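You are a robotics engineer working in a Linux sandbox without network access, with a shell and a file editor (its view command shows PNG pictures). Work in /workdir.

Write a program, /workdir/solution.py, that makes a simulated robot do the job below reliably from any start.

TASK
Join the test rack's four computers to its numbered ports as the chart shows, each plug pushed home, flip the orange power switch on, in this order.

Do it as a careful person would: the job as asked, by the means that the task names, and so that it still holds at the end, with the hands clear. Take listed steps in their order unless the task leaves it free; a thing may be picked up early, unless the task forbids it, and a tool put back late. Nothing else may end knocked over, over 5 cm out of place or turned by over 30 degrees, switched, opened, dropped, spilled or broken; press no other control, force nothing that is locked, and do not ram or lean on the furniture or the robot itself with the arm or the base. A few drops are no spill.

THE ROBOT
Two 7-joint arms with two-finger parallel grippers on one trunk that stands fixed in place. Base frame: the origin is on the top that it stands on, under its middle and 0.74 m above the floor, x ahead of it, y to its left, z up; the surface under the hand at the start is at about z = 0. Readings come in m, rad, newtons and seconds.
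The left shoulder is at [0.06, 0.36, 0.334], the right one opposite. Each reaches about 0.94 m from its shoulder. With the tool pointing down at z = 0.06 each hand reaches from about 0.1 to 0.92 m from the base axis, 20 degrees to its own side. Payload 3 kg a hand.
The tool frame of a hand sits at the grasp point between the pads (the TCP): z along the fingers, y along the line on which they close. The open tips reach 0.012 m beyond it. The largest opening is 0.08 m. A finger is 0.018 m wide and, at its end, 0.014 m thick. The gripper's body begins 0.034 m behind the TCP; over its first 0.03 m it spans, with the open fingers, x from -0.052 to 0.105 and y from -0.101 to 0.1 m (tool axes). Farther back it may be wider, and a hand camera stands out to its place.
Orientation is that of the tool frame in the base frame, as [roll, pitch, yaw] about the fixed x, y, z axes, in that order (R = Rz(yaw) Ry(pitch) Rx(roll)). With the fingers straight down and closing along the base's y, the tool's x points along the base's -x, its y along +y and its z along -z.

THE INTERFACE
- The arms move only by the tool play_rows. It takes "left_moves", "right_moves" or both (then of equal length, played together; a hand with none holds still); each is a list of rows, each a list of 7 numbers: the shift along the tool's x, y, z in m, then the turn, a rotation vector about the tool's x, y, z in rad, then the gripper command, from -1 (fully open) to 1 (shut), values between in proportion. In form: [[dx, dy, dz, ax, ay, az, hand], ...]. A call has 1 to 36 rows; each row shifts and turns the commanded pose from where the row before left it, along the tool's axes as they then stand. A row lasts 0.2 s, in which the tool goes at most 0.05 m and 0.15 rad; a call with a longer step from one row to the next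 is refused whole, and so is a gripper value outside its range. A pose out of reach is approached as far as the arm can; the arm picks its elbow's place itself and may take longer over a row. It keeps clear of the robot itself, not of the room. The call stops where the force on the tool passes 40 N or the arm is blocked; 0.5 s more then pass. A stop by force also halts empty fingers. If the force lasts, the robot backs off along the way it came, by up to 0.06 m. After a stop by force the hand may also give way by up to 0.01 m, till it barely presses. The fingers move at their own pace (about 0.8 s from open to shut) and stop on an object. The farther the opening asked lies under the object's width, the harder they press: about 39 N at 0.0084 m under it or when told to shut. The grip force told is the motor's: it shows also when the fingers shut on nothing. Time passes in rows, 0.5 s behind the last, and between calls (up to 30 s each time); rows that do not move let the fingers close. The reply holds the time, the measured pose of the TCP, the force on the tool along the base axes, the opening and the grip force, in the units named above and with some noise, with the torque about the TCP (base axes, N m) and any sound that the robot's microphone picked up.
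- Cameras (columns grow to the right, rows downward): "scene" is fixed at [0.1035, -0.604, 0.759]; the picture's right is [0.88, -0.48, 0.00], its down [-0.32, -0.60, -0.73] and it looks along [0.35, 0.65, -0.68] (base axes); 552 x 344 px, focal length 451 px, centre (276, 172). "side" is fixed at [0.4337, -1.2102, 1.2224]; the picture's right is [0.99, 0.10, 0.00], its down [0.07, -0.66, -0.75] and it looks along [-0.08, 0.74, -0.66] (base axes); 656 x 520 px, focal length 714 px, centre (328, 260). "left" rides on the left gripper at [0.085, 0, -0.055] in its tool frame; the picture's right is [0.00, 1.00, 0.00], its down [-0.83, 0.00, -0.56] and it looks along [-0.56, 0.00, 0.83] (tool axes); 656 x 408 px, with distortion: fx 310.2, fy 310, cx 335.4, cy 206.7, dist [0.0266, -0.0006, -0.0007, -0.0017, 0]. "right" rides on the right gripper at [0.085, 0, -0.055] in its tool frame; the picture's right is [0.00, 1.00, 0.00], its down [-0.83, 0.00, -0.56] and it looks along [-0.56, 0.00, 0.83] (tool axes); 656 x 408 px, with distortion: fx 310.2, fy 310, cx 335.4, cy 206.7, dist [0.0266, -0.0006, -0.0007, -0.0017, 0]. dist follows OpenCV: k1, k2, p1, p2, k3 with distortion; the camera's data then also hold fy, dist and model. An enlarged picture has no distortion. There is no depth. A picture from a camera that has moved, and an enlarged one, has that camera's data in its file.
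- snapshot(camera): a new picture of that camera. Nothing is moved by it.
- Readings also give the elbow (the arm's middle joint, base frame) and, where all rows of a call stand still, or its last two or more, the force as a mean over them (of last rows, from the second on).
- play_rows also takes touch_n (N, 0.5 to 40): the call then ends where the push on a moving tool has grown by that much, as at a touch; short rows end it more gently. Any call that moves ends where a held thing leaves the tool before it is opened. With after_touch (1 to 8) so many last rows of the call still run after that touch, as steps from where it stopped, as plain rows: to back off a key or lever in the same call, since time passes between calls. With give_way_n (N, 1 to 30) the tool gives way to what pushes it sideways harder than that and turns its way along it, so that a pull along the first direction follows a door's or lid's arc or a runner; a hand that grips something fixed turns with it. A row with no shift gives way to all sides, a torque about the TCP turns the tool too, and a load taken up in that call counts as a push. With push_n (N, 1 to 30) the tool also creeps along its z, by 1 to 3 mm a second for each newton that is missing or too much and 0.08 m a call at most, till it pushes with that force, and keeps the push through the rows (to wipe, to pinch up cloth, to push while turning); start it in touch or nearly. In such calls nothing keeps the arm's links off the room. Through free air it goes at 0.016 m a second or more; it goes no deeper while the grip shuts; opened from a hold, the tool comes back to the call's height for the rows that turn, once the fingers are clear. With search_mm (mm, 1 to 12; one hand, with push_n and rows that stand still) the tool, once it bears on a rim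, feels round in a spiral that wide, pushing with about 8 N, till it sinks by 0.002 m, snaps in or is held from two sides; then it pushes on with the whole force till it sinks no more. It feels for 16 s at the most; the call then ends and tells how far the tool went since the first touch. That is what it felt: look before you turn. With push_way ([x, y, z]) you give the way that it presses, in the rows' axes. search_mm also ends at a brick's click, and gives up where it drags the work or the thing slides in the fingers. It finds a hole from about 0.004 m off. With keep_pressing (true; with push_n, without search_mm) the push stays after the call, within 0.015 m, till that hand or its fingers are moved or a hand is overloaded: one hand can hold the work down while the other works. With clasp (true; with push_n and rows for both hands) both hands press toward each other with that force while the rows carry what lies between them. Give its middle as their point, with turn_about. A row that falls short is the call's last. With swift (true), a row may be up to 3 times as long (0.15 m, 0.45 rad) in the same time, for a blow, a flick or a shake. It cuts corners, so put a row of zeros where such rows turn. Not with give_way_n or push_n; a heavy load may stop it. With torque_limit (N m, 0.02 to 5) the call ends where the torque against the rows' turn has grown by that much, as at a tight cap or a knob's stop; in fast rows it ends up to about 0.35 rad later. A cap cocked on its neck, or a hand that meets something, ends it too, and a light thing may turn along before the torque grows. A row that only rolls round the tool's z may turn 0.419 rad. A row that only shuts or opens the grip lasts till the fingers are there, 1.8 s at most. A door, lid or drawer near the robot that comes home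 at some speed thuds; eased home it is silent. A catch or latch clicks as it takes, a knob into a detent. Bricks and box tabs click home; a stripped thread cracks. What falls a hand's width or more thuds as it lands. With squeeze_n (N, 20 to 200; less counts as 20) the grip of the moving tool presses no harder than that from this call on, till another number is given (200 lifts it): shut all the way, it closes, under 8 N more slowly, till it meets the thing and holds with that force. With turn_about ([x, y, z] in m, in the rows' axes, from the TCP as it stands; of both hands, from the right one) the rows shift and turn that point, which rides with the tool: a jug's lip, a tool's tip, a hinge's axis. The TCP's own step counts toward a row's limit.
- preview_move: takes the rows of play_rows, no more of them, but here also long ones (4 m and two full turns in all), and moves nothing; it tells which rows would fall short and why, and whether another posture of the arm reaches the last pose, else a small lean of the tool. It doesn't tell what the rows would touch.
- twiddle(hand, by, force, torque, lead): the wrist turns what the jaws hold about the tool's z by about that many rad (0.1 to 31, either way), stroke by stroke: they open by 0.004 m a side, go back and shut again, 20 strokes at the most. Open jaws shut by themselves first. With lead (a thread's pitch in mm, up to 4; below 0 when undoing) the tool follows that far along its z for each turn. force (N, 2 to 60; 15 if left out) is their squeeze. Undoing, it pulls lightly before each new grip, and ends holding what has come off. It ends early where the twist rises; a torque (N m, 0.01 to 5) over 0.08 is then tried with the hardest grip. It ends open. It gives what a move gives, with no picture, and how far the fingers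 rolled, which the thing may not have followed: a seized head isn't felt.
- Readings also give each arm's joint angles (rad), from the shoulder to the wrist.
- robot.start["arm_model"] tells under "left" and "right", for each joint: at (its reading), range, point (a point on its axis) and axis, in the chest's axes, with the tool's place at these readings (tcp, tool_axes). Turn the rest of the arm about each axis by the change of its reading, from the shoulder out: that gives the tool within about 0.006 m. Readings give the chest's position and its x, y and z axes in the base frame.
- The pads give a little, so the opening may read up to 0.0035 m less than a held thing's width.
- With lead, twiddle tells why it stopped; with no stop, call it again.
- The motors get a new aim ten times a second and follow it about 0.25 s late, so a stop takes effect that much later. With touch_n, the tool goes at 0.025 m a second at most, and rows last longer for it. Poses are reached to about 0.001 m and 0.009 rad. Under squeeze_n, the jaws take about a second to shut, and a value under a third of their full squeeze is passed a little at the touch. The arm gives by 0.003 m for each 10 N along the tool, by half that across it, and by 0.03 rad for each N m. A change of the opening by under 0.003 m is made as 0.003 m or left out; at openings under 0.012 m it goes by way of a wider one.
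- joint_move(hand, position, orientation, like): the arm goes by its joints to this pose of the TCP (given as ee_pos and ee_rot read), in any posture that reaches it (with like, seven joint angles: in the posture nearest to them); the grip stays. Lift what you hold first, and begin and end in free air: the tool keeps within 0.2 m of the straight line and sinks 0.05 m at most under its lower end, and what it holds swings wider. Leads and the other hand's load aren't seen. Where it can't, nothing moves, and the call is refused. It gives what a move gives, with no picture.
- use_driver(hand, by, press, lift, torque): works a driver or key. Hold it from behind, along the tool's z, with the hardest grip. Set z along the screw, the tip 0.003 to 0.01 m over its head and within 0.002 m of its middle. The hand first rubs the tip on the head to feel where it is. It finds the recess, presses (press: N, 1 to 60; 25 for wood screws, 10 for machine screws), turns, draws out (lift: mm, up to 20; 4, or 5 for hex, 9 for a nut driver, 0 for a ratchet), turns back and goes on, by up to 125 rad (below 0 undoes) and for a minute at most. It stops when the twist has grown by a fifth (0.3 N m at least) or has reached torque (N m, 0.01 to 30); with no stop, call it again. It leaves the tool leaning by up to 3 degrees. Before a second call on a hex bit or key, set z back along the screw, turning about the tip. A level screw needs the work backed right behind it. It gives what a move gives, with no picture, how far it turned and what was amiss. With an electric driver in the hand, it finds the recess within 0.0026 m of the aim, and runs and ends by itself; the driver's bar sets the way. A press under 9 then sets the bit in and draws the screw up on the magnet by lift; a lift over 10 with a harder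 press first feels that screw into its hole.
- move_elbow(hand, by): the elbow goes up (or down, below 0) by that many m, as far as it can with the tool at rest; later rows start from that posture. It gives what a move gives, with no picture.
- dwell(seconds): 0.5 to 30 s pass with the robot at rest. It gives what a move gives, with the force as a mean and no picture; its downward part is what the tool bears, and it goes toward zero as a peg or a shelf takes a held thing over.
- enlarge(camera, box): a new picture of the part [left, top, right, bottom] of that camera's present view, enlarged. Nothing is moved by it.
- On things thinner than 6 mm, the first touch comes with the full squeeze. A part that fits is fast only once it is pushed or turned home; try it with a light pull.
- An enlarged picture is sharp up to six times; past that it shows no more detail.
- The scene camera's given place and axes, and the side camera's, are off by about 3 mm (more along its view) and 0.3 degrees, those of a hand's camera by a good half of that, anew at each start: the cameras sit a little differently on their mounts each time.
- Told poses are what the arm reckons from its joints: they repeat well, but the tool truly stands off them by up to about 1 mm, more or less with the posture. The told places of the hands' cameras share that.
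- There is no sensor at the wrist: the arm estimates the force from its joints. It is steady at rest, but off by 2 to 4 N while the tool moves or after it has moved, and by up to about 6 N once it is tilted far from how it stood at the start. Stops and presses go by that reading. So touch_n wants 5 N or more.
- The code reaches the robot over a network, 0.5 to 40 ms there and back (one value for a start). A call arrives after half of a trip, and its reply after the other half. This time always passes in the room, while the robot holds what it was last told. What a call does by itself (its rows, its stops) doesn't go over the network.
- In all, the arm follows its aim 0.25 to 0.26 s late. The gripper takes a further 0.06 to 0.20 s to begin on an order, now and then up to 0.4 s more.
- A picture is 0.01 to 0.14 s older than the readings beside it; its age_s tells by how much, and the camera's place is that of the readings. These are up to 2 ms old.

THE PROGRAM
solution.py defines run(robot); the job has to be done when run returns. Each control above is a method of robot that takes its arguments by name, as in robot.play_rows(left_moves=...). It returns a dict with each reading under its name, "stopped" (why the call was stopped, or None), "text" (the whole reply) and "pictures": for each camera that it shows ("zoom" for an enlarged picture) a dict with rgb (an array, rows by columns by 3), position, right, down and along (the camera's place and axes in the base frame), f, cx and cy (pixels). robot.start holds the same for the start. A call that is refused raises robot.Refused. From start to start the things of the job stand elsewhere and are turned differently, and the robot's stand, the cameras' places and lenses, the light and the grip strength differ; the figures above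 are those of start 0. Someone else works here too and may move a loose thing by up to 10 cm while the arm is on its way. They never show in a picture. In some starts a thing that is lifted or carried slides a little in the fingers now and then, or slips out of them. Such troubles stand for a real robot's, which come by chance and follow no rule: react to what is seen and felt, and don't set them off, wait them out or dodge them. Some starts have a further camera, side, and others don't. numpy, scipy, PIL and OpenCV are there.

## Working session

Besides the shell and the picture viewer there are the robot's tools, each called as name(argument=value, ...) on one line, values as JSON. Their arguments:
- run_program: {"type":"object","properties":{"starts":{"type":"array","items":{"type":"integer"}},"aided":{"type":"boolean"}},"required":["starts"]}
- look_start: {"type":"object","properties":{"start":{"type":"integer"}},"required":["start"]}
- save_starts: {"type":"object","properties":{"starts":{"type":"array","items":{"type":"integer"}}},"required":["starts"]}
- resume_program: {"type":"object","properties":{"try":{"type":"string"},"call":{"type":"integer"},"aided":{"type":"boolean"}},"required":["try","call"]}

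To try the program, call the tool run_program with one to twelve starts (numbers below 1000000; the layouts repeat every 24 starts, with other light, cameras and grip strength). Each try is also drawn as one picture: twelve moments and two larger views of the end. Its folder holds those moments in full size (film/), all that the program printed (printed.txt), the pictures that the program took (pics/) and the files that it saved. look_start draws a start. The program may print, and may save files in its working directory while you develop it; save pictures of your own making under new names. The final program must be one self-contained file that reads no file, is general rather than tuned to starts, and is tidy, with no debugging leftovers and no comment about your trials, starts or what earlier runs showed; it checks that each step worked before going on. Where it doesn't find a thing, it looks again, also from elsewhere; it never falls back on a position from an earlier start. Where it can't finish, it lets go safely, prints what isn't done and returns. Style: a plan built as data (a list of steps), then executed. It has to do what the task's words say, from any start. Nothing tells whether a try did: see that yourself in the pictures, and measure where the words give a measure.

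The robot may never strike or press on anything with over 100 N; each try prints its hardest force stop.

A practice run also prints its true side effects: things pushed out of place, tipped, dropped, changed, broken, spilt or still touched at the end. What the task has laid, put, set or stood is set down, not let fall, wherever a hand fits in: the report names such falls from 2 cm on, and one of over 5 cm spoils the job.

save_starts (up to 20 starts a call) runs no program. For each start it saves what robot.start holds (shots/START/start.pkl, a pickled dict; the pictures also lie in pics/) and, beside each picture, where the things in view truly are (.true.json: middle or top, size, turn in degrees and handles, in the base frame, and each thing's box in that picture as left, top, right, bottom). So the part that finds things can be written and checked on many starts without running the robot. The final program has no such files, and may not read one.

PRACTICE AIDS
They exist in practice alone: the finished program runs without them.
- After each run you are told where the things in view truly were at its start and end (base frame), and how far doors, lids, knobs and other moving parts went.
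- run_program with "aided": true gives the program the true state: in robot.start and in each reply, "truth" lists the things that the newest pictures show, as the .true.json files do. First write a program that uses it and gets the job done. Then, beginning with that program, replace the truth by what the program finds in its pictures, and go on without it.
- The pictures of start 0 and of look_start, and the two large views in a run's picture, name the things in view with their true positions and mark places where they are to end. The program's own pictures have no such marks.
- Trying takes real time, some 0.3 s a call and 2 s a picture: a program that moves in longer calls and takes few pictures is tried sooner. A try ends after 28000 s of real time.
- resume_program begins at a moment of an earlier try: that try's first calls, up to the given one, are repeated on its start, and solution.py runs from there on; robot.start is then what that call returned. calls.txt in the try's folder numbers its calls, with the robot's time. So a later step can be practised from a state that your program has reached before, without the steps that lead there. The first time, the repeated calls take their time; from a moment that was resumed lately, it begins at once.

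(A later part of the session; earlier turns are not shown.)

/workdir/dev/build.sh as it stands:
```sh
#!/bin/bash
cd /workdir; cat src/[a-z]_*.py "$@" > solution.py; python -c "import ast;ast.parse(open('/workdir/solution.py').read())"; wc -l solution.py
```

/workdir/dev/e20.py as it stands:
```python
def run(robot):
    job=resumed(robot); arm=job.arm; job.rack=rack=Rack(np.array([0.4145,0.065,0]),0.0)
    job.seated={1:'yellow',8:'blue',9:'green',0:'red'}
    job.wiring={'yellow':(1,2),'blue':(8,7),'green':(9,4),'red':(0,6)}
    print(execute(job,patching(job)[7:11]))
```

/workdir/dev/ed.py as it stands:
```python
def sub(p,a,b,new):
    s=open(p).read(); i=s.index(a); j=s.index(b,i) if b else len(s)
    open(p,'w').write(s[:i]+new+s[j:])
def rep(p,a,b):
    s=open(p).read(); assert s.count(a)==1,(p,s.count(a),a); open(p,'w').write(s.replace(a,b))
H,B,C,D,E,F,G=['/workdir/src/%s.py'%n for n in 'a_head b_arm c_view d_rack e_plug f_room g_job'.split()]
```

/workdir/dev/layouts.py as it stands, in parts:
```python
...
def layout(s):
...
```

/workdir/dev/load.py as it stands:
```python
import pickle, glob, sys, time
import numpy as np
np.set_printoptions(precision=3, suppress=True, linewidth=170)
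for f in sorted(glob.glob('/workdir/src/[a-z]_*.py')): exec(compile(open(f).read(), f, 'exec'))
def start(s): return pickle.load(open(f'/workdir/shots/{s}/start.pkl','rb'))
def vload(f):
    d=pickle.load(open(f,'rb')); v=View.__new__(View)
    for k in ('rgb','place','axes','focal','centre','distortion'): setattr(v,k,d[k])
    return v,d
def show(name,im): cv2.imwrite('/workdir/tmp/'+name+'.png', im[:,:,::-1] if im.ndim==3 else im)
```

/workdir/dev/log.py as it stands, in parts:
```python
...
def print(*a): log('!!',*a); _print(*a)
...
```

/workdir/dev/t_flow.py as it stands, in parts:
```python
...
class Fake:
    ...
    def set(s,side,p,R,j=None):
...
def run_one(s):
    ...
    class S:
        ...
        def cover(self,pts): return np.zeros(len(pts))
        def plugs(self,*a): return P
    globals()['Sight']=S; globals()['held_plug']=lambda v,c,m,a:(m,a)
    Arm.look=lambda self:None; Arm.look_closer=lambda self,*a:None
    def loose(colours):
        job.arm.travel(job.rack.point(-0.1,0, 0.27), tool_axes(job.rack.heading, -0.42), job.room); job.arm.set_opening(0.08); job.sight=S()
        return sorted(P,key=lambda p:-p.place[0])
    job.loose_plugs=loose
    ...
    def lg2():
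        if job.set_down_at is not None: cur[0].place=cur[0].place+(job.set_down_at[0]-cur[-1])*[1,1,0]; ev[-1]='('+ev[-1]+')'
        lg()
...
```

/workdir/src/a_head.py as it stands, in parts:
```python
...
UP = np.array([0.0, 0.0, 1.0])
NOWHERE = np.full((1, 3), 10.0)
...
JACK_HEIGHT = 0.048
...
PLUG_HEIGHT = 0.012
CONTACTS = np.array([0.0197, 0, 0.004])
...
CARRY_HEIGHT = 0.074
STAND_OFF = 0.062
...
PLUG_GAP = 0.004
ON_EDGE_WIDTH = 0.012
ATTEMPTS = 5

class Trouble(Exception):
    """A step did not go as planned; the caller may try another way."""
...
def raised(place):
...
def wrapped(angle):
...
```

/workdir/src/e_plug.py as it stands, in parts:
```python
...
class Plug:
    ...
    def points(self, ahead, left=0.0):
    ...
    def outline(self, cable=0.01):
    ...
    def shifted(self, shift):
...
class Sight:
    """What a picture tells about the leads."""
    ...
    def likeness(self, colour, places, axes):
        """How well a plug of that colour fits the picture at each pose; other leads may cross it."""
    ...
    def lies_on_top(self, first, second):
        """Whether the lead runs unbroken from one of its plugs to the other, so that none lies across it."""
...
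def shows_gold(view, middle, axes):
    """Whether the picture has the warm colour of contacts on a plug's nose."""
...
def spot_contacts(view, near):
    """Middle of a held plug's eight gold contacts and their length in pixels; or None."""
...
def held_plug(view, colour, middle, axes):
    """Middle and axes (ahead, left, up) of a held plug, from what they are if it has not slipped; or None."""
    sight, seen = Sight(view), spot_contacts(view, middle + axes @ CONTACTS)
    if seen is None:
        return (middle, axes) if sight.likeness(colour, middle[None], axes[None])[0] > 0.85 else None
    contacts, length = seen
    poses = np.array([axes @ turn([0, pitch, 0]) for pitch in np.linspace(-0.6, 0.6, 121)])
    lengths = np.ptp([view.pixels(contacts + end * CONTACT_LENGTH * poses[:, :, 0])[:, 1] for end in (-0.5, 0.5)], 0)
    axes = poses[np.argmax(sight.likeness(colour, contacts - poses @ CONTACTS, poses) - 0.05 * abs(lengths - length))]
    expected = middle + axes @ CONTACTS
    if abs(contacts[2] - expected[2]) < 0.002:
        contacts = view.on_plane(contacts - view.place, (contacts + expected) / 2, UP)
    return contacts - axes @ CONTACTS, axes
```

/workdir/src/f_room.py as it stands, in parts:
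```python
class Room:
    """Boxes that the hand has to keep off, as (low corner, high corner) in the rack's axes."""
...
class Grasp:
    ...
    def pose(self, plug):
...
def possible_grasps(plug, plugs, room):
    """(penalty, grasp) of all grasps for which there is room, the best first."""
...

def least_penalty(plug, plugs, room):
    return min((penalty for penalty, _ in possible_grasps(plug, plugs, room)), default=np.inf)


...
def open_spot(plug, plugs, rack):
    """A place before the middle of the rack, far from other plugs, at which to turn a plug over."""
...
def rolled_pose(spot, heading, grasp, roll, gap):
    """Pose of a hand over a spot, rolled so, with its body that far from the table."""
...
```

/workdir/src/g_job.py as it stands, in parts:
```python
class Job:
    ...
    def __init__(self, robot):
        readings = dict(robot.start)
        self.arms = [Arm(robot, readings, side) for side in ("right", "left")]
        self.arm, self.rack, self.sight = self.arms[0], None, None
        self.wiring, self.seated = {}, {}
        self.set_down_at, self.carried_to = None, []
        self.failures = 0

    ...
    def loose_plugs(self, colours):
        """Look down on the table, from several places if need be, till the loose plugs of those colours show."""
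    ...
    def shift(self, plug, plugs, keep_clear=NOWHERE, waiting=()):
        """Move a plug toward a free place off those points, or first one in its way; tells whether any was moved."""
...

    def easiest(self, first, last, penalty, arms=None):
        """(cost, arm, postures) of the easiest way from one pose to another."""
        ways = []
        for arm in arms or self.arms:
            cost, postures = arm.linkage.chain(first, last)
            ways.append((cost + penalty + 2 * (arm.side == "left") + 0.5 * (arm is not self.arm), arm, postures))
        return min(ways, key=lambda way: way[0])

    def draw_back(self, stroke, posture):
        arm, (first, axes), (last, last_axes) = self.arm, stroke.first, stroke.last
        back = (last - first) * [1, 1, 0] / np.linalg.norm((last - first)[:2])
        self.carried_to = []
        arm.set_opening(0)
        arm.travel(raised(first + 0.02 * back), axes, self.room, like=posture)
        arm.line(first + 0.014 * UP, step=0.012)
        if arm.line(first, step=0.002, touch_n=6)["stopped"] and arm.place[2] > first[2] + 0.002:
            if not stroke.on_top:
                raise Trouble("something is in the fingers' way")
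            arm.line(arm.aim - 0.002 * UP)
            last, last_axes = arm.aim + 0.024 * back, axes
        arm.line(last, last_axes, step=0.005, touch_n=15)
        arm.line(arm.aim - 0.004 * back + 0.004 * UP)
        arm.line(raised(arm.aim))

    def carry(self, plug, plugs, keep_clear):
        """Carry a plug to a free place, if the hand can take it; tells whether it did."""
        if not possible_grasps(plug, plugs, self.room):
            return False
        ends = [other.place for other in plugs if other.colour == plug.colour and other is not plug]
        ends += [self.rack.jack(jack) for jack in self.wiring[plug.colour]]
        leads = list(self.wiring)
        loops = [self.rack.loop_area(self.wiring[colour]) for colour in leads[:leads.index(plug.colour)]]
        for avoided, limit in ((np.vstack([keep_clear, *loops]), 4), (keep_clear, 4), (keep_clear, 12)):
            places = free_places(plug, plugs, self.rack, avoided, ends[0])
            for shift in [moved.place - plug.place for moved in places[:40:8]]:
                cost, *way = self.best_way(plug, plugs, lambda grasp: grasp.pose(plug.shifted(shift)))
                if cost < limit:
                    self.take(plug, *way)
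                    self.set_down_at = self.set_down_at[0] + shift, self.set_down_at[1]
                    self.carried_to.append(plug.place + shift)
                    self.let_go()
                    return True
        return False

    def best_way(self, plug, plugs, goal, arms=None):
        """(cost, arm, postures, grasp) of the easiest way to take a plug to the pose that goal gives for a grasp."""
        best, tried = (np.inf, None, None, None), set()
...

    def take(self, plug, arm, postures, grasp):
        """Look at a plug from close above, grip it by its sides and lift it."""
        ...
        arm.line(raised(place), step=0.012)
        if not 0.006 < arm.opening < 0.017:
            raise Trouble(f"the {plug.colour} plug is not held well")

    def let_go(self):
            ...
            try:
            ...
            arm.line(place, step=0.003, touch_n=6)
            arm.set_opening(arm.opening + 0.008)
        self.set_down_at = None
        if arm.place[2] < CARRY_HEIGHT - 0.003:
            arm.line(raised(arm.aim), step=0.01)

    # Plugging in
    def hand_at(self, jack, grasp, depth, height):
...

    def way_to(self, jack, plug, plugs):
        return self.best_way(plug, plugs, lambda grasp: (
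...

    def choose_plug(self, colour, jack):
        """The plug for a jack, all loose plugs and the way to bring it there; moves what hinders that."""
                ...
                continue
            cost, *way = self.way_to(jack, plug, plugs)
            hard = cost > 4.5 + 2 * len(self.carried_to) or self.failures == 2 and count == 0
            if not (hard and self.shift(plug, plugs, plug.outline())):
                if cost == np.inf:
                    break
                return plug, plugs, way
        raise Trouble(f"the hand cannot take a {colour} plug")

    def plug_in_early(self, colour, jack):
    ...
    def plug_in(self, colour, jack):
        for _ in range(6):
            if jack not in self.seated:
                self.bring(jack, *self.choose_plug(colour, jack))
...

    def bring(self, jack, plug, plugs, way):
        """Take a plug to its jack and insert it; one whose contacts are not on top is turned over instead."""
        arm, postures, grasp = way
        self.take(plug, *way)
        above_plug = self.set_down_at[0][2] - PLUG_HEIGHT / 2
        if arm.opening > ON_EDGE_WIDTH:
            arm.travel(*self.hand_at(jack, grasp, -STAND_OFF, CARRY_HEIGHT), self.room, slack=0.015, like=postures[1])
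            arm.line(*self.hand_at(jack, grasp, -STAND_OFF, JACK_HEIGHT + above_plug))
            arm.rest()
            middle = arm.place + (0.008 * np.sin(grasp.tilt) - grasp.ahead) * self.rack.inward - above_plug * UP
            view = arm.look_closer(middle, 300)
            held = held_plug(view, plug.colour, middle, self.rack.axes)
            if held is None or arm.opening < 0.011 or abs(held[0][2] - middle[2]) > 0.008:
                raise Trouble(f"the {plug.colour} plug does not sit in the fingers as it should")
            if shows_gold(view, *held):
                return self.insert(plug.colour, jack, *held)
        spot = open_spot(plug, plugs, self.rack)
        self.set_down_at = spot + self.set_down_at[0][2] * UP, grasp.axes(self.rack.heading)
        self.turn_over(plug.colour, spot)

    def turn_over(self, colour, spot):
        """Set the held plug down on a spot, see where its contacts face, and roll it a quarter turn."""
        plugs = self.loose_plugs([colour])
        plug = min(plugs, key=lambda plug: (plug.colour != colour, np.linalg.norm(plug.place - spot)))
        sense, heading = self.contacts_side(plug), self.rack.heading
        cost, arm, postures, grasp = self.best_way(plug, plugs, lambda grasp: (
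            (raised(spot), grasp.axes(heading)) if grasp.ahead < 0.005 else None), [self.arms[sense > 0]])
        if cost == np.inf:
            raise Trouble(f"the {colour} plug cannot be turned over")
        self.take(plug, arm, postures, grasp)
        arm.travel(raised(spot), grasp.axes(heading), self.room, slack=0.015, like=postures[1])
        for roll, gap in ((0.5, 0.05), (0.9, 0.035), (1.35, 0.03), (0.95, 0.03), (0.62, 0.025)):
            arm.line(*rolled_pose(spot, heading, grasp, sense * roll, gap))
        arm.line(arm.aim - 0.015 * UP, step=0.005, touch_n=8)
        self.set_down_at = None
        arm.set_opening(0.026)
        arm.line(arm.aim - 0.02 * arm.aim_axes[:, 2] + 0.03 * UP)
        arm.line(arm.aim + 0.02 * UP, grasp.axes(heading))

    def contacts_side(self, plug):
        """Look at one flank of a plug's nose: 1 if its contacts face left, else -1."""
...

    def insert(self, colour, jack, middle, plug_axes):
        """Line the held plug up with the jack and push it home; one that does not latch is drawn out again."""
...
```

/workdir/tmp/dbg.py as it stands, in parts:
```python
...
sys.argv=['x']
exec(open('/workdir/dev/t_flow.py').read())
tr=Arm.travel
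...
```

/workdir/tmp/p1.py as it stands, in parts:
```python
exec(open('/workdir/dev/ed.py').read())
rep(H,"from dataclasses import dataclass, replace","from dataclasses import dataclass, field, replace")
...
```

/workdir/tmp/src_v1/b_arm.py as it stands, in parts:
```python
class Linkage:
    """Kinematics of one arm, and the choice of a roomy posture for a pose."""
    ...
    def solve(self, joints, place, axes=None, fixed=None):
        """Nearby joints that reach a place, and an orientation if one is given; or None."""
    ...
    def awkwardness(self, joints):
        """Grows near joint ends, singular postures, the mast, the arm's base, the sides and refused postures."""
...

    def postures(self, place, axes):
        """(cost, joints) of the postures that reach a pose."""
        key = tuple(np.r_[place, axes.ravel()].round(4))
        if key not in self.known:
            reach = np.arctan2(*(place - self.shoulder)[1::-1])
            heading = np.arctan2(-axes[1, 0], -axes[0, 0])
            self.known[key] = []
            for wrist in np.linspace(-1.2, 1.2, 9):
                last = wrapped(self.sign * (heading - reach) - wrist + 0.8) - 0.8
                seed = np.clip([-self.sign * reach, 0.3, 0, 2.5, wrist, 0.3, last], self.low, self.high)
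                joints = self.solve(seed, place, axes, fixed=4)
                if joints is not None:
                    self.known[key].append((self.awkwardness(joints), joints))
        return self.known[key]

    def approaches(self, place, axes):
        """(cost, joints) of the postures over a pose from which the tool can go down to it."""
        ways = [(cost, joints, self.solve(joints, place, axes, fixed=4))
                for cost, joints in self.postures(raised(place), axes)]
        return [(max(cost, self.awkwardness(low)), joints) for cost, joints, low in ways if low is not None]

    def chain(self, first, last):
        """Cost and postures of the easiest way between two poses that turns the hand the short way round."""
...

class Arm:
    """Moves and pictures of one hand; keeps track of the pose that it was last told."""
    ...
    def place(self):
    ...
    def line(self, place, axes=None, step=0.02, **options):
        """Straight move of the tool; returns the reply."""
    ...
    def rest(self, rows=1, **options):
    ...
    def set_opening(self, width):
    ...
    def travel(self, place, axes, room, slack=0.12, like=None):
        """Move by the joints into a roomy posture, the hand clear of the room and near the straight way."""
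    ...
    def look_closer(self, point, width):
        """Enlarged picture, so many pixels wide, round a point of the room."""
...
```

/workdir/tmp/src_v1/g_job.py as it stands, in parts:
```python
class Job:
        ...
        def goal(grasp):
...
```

View /workdir/tmp/m.png

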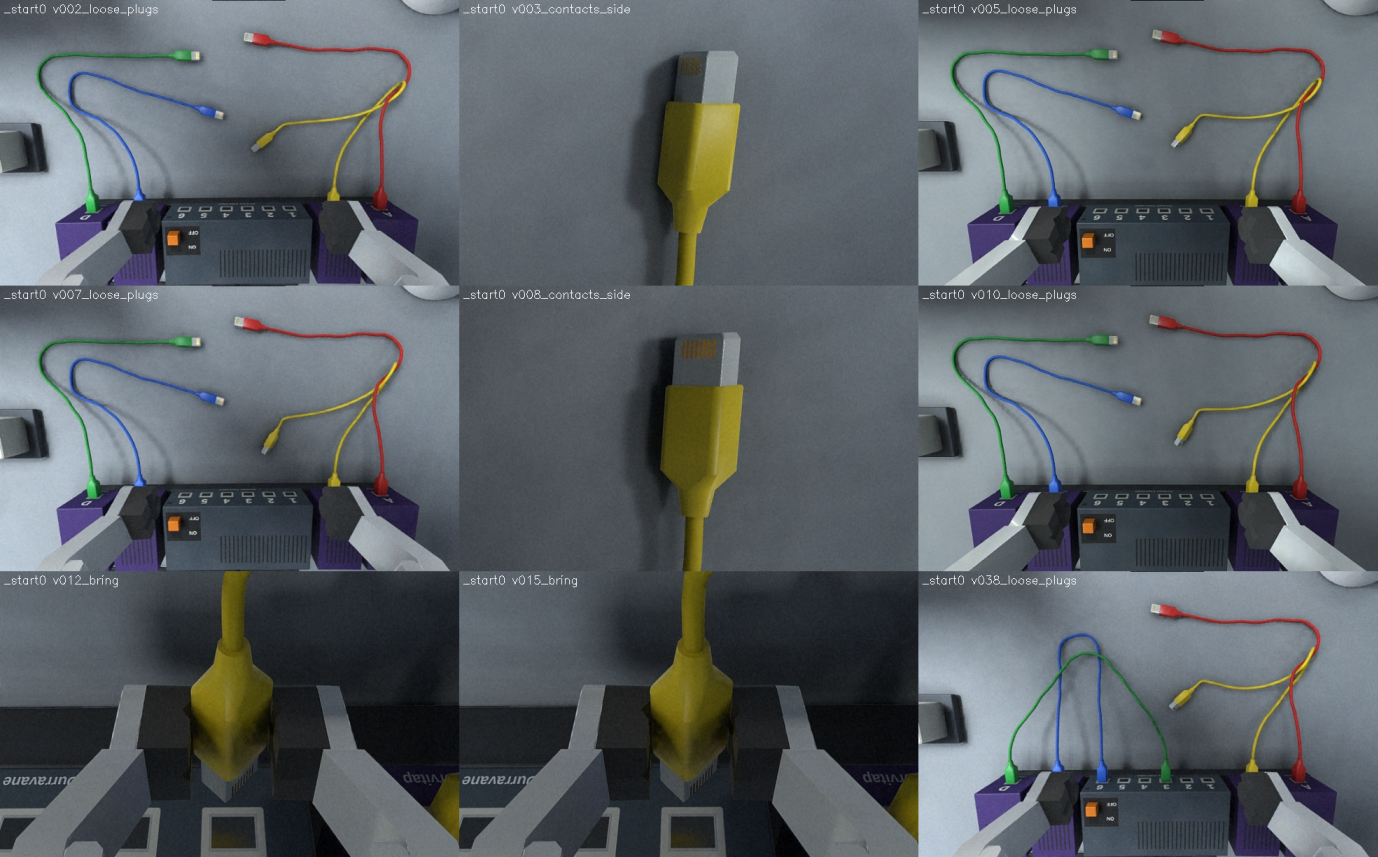

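```bash
cd /workdir; cat > tmp/p2.py <<'E'
exec(open('/workdir/dev/ed.py').read())
rep(H,"ON_EDGE_WIDTH = 0.012\n","FLAT_WIDTHS = (0.012, 0.0142)\n")
rep(E,'''    sight, seen = Sight(view), spot_contacts(view, middle + axes @ CONTACTS)
    if seen is None:
        return (middle, axes) if sight.likeness(colour, middle[None], axes[None])[0] > 0.85 else None
''','''    sight, seen = Sight(view), spot_contacts(view, middle + axes @ CONTACTS)
    if seen is None:
        return None
''')
rep(E,'''"""Middle and axes (ahead, left, up) of a held plug, from what they are if it has not slipped; or None."""''','''"""Middle and axes (ahead, left, up) of a held plug, near the given ones; None if its contacts do not show."""''')
rep(G,"        self.set_down_at, self.carried_to = None, []\n","        self.set_down_at, self.carried_to, self.roll_sense = None, [], {}\n")
rep(G,"if not 0.006 < arm.opening < 0.017:","if not 0.006 < arm.opening < 0.019:")
rep(G,'''            arm.set_opening(arm.opening + 0.008)
        self.set_down_at = None
''','''            arm.set_opening(arm.opening + 0.008)
            arm.line(arm.aim + 0.014 * UP)
            arm.set_opening(0.036)
        self.set_down_at = None
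''')
sub(G,"    def bring(self","    def contacts_side(",'''    def bring(self, jack, plug, plugs, way):
        """Take a plug to its jack and insert it; one whose contacts are not on top is turned over instead."""
        arm, postures, grasp = way
        self.take(plug, *way)
        on_edge = arm.opening < FLAT_WIDTHS[0]
        held = None if on_edge else self.present(plug.colour, jack, grasp, postures[1])
        if held:
            self.insert(plug.colour, jack, *held)
            return
        spot = open_spot(plug, plugs, self.rack)
        self.set_down_at = self.set_down_at[0] + (spot - plug.place) * [1, 1, 0], self.set_down_at[1]
        plugs = self.loose_plugs([plug.colour])
        plug = min(plugs, key=lambda other: (other.colour != plug.colour, np.linalg.norm(other.place - spot)))
        if on_edge or plug.colour not in self.roll_sense:
            self.roll_sense[plug.colour] = self.contacts_side(plug)
        self.turn_over(plug, plugs, spot, self.roll_sense[plug.colour])

    def present(self, colour, jack, grasp, posture):
        """Hold the plug before its jack and see how it sits: its middle and axes, or None if it is rolled."""
        arm, axes, above_plug = self.arm, self.rack.axes, self.set_down_at[0][2] - PLUG_HEIGHT / 2
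        arm.travel(*self.hand_at(jack, grasp, -STAND_OFF, CARRY_HEIGHT), self.room, slack=0.015, like=posture)
        arm.line(*self.hand_at(jack, grasp, -STAND_OFF, JACK_HEIGHT + above_plug))
        arm.rest()
        middle = arm.place + (0.008 * np.sin(grasp.tilt) - grasp.ahead) * self.rack.inward - above_plug * UP
        view = arm.look_closer(middle, 300)
        held = held_plug(view, colour, middle, axes)
        if held is None and arm.opening > FLAT_WIDTHS[1]:
            return None
        if held is None and Sight(view).likeness(colour, middle[None], axes[None])[0] > 0.85:
            return (middle, axes) if shows_gold(view, middle, axes) else None
        if held is None or abs(held[0][2] - middle[2]) > 0.008:
            raise Trouble(f"the {colour} plug does not sit in the fingers as it should")
        return held

    def turn_over(self, plug, plugs, spot, sense):
        """Roll a plug a quarter turn, which twists its cable, and let it down as far rolled as the hand can."""
        heading = self.rack.heading
        cost, arm, postures, grasp = self.best_way(plug, plugs, lambda grasp: (
            (raised(spot), grasp.axes(heading)) if grasp.ahead < 0.005 else None), [self.arms[sense > 0]])
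        if cost == np.inf:
            raise Trouble(f"the {plug.colour} plug cannot be turned over")
        self.take(plug, arm, postures, grasp)
        arm.travel(raised(spot), grasp.axes(heading), self.room, slack=0.015, like=postures[1])
        for roll, gap in ((0.5, 0.05), (1.0, 0.035), (1.55, 0.03), (1.0, 0.03), (0.62, 0.025)):
            arm.line(*rolled_pose(spot, heading, grasp, sense * roll, gap))
        arm.line(arm.aim - 0.015 * UP, step=0.005, touch_n=8)
        self.set_down_at = None
        arm.set_opening(0.04)
        arm.line(arm.aim - 0.02 * arm.aim_axes[:, 2] + 0.03 * UP)
        arm.line(arm.aim + 0.02 * UP, grasp.axes(heading))

''')
rep(G,"        for _ in range(6):\n            if jack not in self.seated:","        for _ in range(7):\n            if jack not in self.seated:")
E
python tmp/p2.py; sed -i 's/patching(job)\[7:11\]/patching(job)[7:8]/' dev/e20.py; python dev/mkexp.py dev/e20.py 0
```

```text
(no output)
```

resume_program(try="018_start0", call=272, aided=true)

```text
start 0: the program ran to its end; ended at 581 s after 121 calls; force stops 0; side effects: none; picture: runs/031_start0/film.png
truly, at the start (base frame, m): red patch lead middle [0.223, 0.264, 0.003]; red plug middle [0.197, 0.14, 0.006], turned 176.0 degrees; red plug middle [0.24, 0.135, 0.006], turned 179.0 degrees; yellow patch lead middle [0.282, 0.273, 0.004]; yellow plug middle [0.336, 0.154, 0.006], turned -146.0 degrees; yellow plug middle [0.37, 0.183, 0.006], turned -150.0 degrees; green patch lead middle [0.185, -0.142, 0.003]; green plug middle [0.184, -0.013, 0.006], turned -9.0 degrees; green plug middle [0.227, -0.021, 0.006], turned -9.0 degrees; blue patch lead middle [0.27, -0.153, 0.003]; blue plug middle [0.297, -0.027, 0.006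], turned -22.0 degrees; blue plug middle [0.338, -0.044, 0.006], turned -22.0 degrees; orange power switch middle [0.436, -0.021, 0.089], slid to 0.0 (shut 0.0, open 0.016); patch chart middle [0.644, -0.033, 0.187], turned -91.0 degrees; air station hood middle [0.325, -0.32, 0.032], turned -90.0 degrees; scrap tray middle [0.44, -0.412, 0.011], turned -90.0 degrees
truly, at the end (base frame, m): red patch lead middle [0.233, 0.233, 0.017]; red plug middle [0.164, 0.074, 0.006], turned 169.0 degrees; red plug middle [0.404, 0.281, 0.048], turned -90.0 degrees; yellow patch lead middle [0.304, 0.233, 0.028]; yellow plug middle [0.405, 0.145, 0.048], turned -90.0 degrees; yellow plug middle [0.404, 0.211, 0.048], turned -91.0 degrees; green patch lead middle [0.238, -0.163, 0.014]; green plug middle [0.184, -0.013, 0.006], turned -1.0 degrees; green plug middle [0.404, -0.151, 0.049], turned -90.0 degrees; blue patch lead middle [0.267, -0.115, 0.014]; blue plug middle [0.269, 0.022, 0.006], turned -18.0 degrees; blue plug middle [0.404, -0.081, 0.048], turned -90.0 degrees; orange power switch middle [0.436, -0.021, 0.089], slid to 0.0 (shut 0.0, open 0.016); patch chart middle [0.644, -0.033, 0.187], turned -91.0 degrees
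truly, parts that move: orange power switch slides from 0 (shut) to 16 (open) mm: 0 at the start, 0 to 0 on the way, 0 at the end
[]
```

```bash
cd /workdir; R=$(ls -d runs/* | tail -1); python dev/sum.py $R; cut -c1-150 $R/log.txt | grep -E "^(< gold|< contacts|!)"; grep -A1 -E "^> take" $R/log.txt | grep take | cut -c1-100;  grep -E "^  [0-9]+ . play.* 7[345]\.[0-9] F.* w1[0-9]\.[0-9]" $R/log.txt | awk '{print $1,$(NF)}' | tr '\n' ';'
```

```text
031_start0 yr side1 TURN@v003 yL y@none TURN@v008 yL y <ok> 
   !!v012 []
  
< gold 0.2192
< contacts_side 1
!! []
> take y(296,131|-102|0.89) right [. .] G(sk0.0 t0.05 r0.00 a-3 o25 REV)
> take y(295,120|-95|0.90) left [. .] G(sk0.0 t0.05 r0.00 a-3 o25)
> take y(306,110|-41|0.99) right [. .] G(sk0.0 t0.05 r0.00 a-3 o25)
> take y(292,105|-46|0.99) left [. .] G(sk0.0 t0.05 r0.00 a-3 o25)
> take y(300,105|-33|0.98) right [. .] G(sk0.0 t0.05 r0.00 a-3 o25)
428 w11.1;429 w11.1;463 w11.1;499 w16.9;503 w16.9;533 w16.6;568 w13.1;
```

```bash
cd /workdir; python - <<'E'
exec(open('/workdir/dev/ed.py').read())
T='/workdir/dev/t_flow.py'
rep(T,"        def plugs(self,*a): return P\n","        def plugs(self,*a): return P\n        def lies_on_top(self,*a): return True\n")
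rep(T,"    def loose(colours):\n","    def loose(colours):\n        for p in P: p.cables=np.vstack([NOWHERE]+[q.points(np.arange(-.12,.02,.002)) for q in P if q is not p])\n")
rep(T,"if job.set_down_at is not None: cur[0]","if job.set_down_at is not None and 1: cur[0]")
E
(OMP_NUM_THREADS=1 timeout 560 python dev/t_flow.py 0 1 2 3 4 5 6 7 8 9 10 11 > tmp/f1.txt 2>&1 &  OMP_NUM_THREADS=1 timeout 560 python dev/t_flow.py 12 13 14 15 16 17 18 19 20 21 22 23 > tmp/f2.txt 2>&1; wait); cut -c1-250 tmp/f1.txt tmp/f2.txt
```

```text
0 ok rr g [y] (y) [y] (b) [b] yr b (r) yr (g) b g rr calls 260 17s
1 ok rr g [b] (b) [b] [y] (y) [y] yr b (r) yr (gL) b g rr calls 276 27s
2 ok rr g [b] (b) [b] (y) [y] yr b (r) yr (g) b g rr calls 264 23s
3 ok rr [y] (y) [y] (b) [b] (b) (g) [g] yr b g yr b g rr calls 270 28s
   !! line unreachable right [ 0.228 -0.117  0.074]
4 ok rr (b) [b] (b) [g] (g) [g^] [y] (y) [y] [g] yr b g (r) yr b g rr calls 310 35s
5 ok rr g (b) [b] (y) [y] yr b yr b g rr calls 219 14s
6 ok rr g [y] (y) [y^] [y] (b) [b] yr b yr (gL) b (gL) gLr rr calls 282 33s
7 ok g (b) [b] (y) yr b (y) rr (r) yr b g rr calls 245 26s
8 ok rr g [b] (b) [b] [y] (y) [y] yr b (rr) yr b g rr calls 256 25s
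9 ok rr g [b] (bL) [b] (y) [y] yr b yr (g) (bL) bLr g rr calls 273 66s
10 ok rr g [y] (y) [y] (b) [b] yr b yr (g) b g rr calls 245 18s
11 ok rr g [b] (b) [b] [y] (y) [y] yr b (r) yr b g rr calls 255 31s
```

```bash
cd /workdir; cat tmp/f2.txt | head; (OMP_NUM_THREADS=1 timeout 100 python -u dev/t_flow.py 12 -v > tmp/f1.txt 2>&1 &  OMP_NUM_THREADS=1 timeout 500 python dev/t_flow.py 13 14 15 16 17 18 19 20 21 22 23 > tmp/f2.txt 2>&1; wait); cut -c1-250 tmp/f1.txt | head -30; cut -c1-250 tmp/f2.txt
```

```text
  take red [-0.13   0.141  0.006] -89.0 right Grasp(skew=0, tilt=0.25, roll=-0.12, ahead=-0.003, opening=0.025, camera_ahead=True)
  take green [-0.15  -0.01   0.006] 57.0 right Grasp(skew=0, tilt=0.05, roll=0, ahead=-0.003, opening=0.025, camera_ahead=False)
  stroke blue [-0.116 -0.187  0.006] [-0.026 -0.011 -0.   ] 0.6414255002871496
  take blue [-0.116 -0.187  0.006] 122.0 right Grasp(skew=0, tilt=0.05, roll=0, ahead=-0.003, opening=0.025, camera_ahead=False)
  stroke blue [-0.117 -0.204  0.006] [-0.073 -0.031 -0.   ] 1.9014255002871492
  take yellow [-0.13   0.059  0.006] -110.0 right Grasp(skew=0, tilt=0.05, roll=0, ahead=-0.003, opening=0.025, camera_ahead=False)
  stroke yellow [-0.115  0.056  0.006] [-0.034  0.007 -0.   ] 0.7282261166995505
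  take yellow [-0.115  0.056  0.006] -120.0 right Grasp(skew=0, tilt=0.05, roll=0, ahead=-0.003, opening=0.025, camera_ahead=True)
  take blue [-0.117 -0.204  0.006] 140.0 right Grasp(skew=0, tilt=0.05, roll=0, ahead=-0.003, opening=0.025, camera_ahead=False)
  take yellow [-0.159  0.073  0.006] -110.0 right Grasp(skew=0, tilt=0.05, roll=-0.12, ahead=-0.003, opening=0.025, camera_ahead=True)
  take blue [-0.159 -0.209  0.006] 122.0 right Grasp(skew=0, tilt=0.05, roll=0, ahead=-0.003, opening=0.025, camera_ahead=False)
  take green [-0.187  0.014  0.006] 57.0 right Grasp(skew=0, tilt=0.05, roll=0, ahead=-0.003, opening=0.025, camera_ahead=False)
13 ok rr g (y) [y] (b) [b] yr b yr b g rr calls 220 15s
14 ok rr g [y] (y) [y^] [y] (b) [b] yr b (r) yr b g rr calls 254 18s
15 ok rr g [y] (y) [y] [b] (b) [b] yr b yr (g) b g rr calls 255 26s
16 ok rr g [b] (b) [b^] [b] (y) [y] yr b (r) yr (g) b g rr calls 273 21s
   !! line unreachable right [ 0.193 -0.097  0.074]
17 ok rr g [b] (b) [b] (y) [y] yr b yr (gL) b (gL) gLr rr calls 273 34s
18 ok rr g (b) [b] yr b (rr) yr (g) b g rr calls 228 50s
19 ok rr [b] (bL) [bL] (y) [y] y b g (r) y b g rr calls 252 24s
20 ok rr (y) [y] (b) [b] yr b (g) g yr (gL) b g rr calls 259 29s
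21 ok rr g (b) [b] (y) yr b (r) yr (g) b g rr calls 248 19s
22 ok rr g [b] (b) [b] [y] (y) [y] yr b (r) yr b g rr calls 253 21s
23 ok rr g [b] (b) [b] yr b (r) yr b g rr calls 218 15s
```

```bash
cd /workdir; OMP_NUM_THREADS=1 timeout 100 python -u -c "
import faulthandler,sys; faulthandler.dump_traceback_later(70,exit=True); sys.argv=['x','12']
exec(open('dev/t_flow.py').read())" 2>&1 | cut -c1-140 | head -30
```

```text
Timeout (0:01:10)!
Thread 0x00007f5b8a0be780 (most recent call first):
  File "/workdir/src/b_arm.py", line 57 in awkwardness
  File "/workdir/src/b_arm.py", line 83 in approaches
  File "/workdir/src/b_arm.py", line 88 in chain
  File "/workdir/src/g_job.py", line 134 in easiest
  File "/workdir/src/g_job.py", line 181 in best_way
  File "/workdir/src/g_job.py", line 165 in carry
  File "/workdir/src/g_job.py", line 100 in shift
  File "/workdir/src/g_job.py", line 259 in choose_plug
  File "/workdir/src/g_job.py", line 280 in plug_in
  File "/workdir/src/g_job.py", line 506 in attempt
  File "/workdir/src/g_job.py", line 520 in execute
  File "<string>", line 70 in run_one
  File "<string>", line 75 in <module>
  File "<string>", line 3 in <module>
```

```bash
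cd /workdir; cat > tmp/t.py <<'E'
__name__='x'
exec(open('/workdir/dev/layouts.py').read())
rack,P=layout(12); st=start(12); K={a:Linkage(st,a) for a in('left','right')}
r=[p for p in P if p.colour=='red']; r=min(r,key=lambda p:p.place[0]); print(r.place,np.degrees(r.heading))
room=Room(rack)
for pen,g in possible_grasps(r,[],room):
    if g.ahead==-0.003 and g.opening>=0.025 and g.skew==0:
        print('%.2f'%pen,g.tilt,g.roll,g.camera_ahead,[round(min([c for c,_ in K[a].approaches(*g.pose(r))],default=99),1) for a in K])
E
OMP_NUM_THREADS=1 python tmp/t.py
```

```text
[0.241 0.305 0.006] -89.0
0.01 0.05 0 False [99, np.float64(12.1)]
0.09 0.25 0 False [99, np.float64(13.4)]
0.49 0.45 0 False [99, np.float64(14.2)]
0.49 0.05 0.12 False [99, np.float64(15.5)]
0.49 0.05 -0.12 False [99, np.float64(8.6)]
0.57 0.25 0.12 False [99, np.float64(17.0)]
0.57 0.25 -0.12 False [99, np.float64(9.8)]
0.71 0.05 0 True [99, np.float64(12.0)]
0.79 0.25 0 True [99, np.float64(13.3)]
0.97 0.45 0.12 False [99, np.float64(17.9)]
0.97 0.45 -0.12 False [99, np.float64(10.8)]
1.19 0.05 0.12 True [99, np.float64(15.4)]
1.19 0.05 -0.12 True [99, np.float64(8.4)]
1.19 0.45 0 True [99, np.float64(14.1)]
1.27 0.25 0.12 True [99, np.float64(16.9)]
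1.27 0.25 -0.12 True [99, np.float64(9.6)]
1.67 0.45 0.12 True [99, np.float64(17.9)]
1.67 0.45 -0.12 True [99, np.float64(10.6)]
```

```bash
cd /workdir; cat > tmp/p3.py <<'E'
exec(open('/workdir/dev/ed.py').read())
sub(B,"    def chain(self, first, last):","class Arm:",'''    def chain(self, first, last, limit):
        """Cost and postures of the easiest way between two poses that turns the hand the short way round."""
        ways = [(cost + later + 0.1 * np.sum((end - start) ** 2), (start, end))
                for cost, start in self.approaches(*first) if cost < limit for later, end in self.approaches(*last)
                if abs((end - start) @ [1, 0, 1, 0, -1, 0, -1]) < 3.4]
        return min(ways, key=lambda way: way[0], default=(np.inf, None))


''')
sub(B,"    def postures(self, place, axes):","    def chain(",'''    def postures(self, place, axes):
        """(cost, joints) of the postures that reach a pose."""
        reach, heading = np.arctan2(*(place - self.shoulder)[1::-1]), np.arctan2(-axes[1, 0], -axes[0, 0])
        found = []
        for wrist in np.linspace(-1.2, 1.2, 9):
            last = wrapped(self.sign * (heading - reach) - wrist + 0.8) - 0.8
            seed = np.clip([-self.sign * reach, 0.3, 0, 2.5, wrist, 0.3, last], self.low, self.high)
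            found.append(self.solve(seed, place, axes, fixed=4))
        return [(self.awkwardness(joints), joints) for joints in found if joints is not None]

    def approaches(self, place, axes):
        """(cost, joints) of the postures over a pose from which the tool can go down to it."""
        key = tuple(np.r_[place, axes.ravel()].round(4))
        if key not in self.known:
            ways = [(cost, joints, self.solve(joints, place, axes, fixed=4))
                    for cost, joints in self.postures(raised(place), axes)]
            self.known[key] = [(max(cost, self.awkwardness(low)), over) for cost, over, low in ways if low is not None]
        return self.known[key]

''')
sub(G,"    def easiest(self","    def draw_back(",'''    def easiest(self, first, last, penalty, arms=None, limit=np.inf):
        """(cost, arm, postures) of the easiest way from one pose to another; none over the limit is sought."""
        ways = []
        for arm in arms or self.arms:
            extra = penalty + 2 * (arm.side == "left") + 0.5 * (arm is not self.arm)
            cost, postures = arm.linkage.chain(first, last, limit - extra)
            ways.append((cost + extra, arm, postures))
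        return min(ways, key=lambda way: way[0])

''')
sub(G,"    def best_way(self","    def take(self",'''    def best_way(self, plug, plugs, goal, arms=None, limit=np.inf):
        """The easiest way to take a plug to the pose that goal gives for a grasp: (arm, postures, grasp) or None."""
        best, tried = None, set()
        for penalty, grasp in possible_grasps(plug, plugs, self.room):
            kind, last = (grasp.skew, grasp.tilt, grasp.roll, grasp.camera_ahead), goal(grasp)
            if penalty + 0.8 < limit and kind not in tried and last is not None:
                tried.add(kind)
                cost, arm, postures = self.easiest(grasp.pose(plug), last, penalty, arms, limit - 0.3)
                if cost < limit:
                    best, limit = (arm, postures, grasp), cost
        return best

''')
rep(G,'''                cost, *way = self.best_way(plug, plugs, lambda grasp: grasp.pose(plug.shifted(shift)))
                if cost < limit:''','''                way = self.best_way(plug, plugs, lambda grasp: grasp.pose(plug.shifted(shift)), limit=limit)
                if way:''')
sub(G,"    def way_to(self","    def choose_plug(",'''    def way_to(self, jack, plug, plugs, limit=np.inf):
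        return self.best_way(plug, plugs, lambda grasp: (
            self.hand_at(jack, grasp, -0.015, 0.058) if grasp.serves_to_plug_in else None), limit=limit)

''')
rep(G,'''            cost, *way = self.way_to(jack, plug, plugs)
            hard = cost > 4.5 + 2 * len(self.carried_to) or self.failures == 2 and count == 0
            if not (hard and self.shift(plug, plugs, plug.outline())):
                if cost == np.inf:
                    break
                return plug, plugs, way
''','''            way = self.way_to(jack, plug, plugs)
            cramped = not way or least_penalty(plug, plugs, self.room, True) > 2 + 2 * len(self.carried_to)
            if (cramped or self.failures == 2 and count == 0) and self.shift(plug, plugs, plug.outline()):
                continue
            if not way:
                break
            return plug, plugs, way
''')
rep(F,'''def least_penalty(plug, plugs, room):
    return min((penalty for penalty, _ in possible_grasps(plug, plugs, room)), default=np.inf)''','''def least_penalty(plug, plugs, room, to_plug_in=False):
    return min((penalty for penalty, grasp in possible_grasps(plug, plugs, room)
                if grasp.serves_to_plug_in or not to_plug_in), default=np.inf)''')
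rep(G,'''            cost, *way = self.way_to(jack, plug, plugs)
            if cost < 4.5:
''','''            way = self.way_to(jack, plug, plugs, limit=4.5)
            if way:
''')
rep(G,'''        cost, arm, postures, grasp = self.best_way(plug, plugs, lambda grasp: (
            (raised(spot), grasp.axes(heading)) if grasp.ahead < 0.005 else None), [self.arms[sense > 0]])
        if cost == np.inf:
            raise Trouble(f"the {plug.colour} plug cannot be turned over")
        self.take(plug, arm, postures, grasp)''','''        way = self.best_way(plug, plugs, lambda grasp: (
            (raised(spot), grasp.axes(heading)) if grasp.ahead < 0.005 else None), [self.arms[sense > 0]])
        if not way:
            raise Trouble(f"the {plug.colour} plug cannot be turned over")
        arm, postures, grasp = way
        self.take(plug, *way)''')
E
python tmp/p3.py; (OMP_NUM_THREADS=1 timeout 300 python -u dev/t_flow.py 12 0 3 4 > tmp/f1.txt 2>&1 &  OMP_NUM_THREADS=1 timeout 300 python dev/t_flow.py 9 17 18 19 > tmp/f2.txt 2>&1; wait); cut -c1-250 tmp/f1.txt tmp/f2.txt; dev/build.sh dev/log.py
```

```text
12 ok rr g [b] (b) [b] (y) [y] yr b yr b g rr calls 229 28s
0 ok rr g [y] (y) [y] (b) [b] yr b (r) yr (g) b g rr calls 260 18s
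3 ok rr [y] (y) [y] (b) [b] (b) (g) [g] yr b g yr b g rr calls 270 26s
   !! line unreachable right [ 0.228 -0.117  0.074]
4 ok rr (b) [b] (b) [g] (g) [g^] [y] (y) [y] [g] yr b g (r) yr b g rr calls 310 33s
9 ok rr g [b] (bL) [b] (y) [y] yr b yr (g) bLr g rr calls 256 29s
   !! line unreachable right [ 0.193 -0.097  0.074]
17 ok rr g [b] (b) [b] (y) [y] yr b yr (gL) b gLr rr calls 256 27s
18 ok rr g (b) [b] yr b (rr) yr (g) b g rr calls 228 24s
19 ok rr [b] (bL) [bL] (y) [y] y b g (r) y b g rr calls 252 23s
1623 solution.py
```

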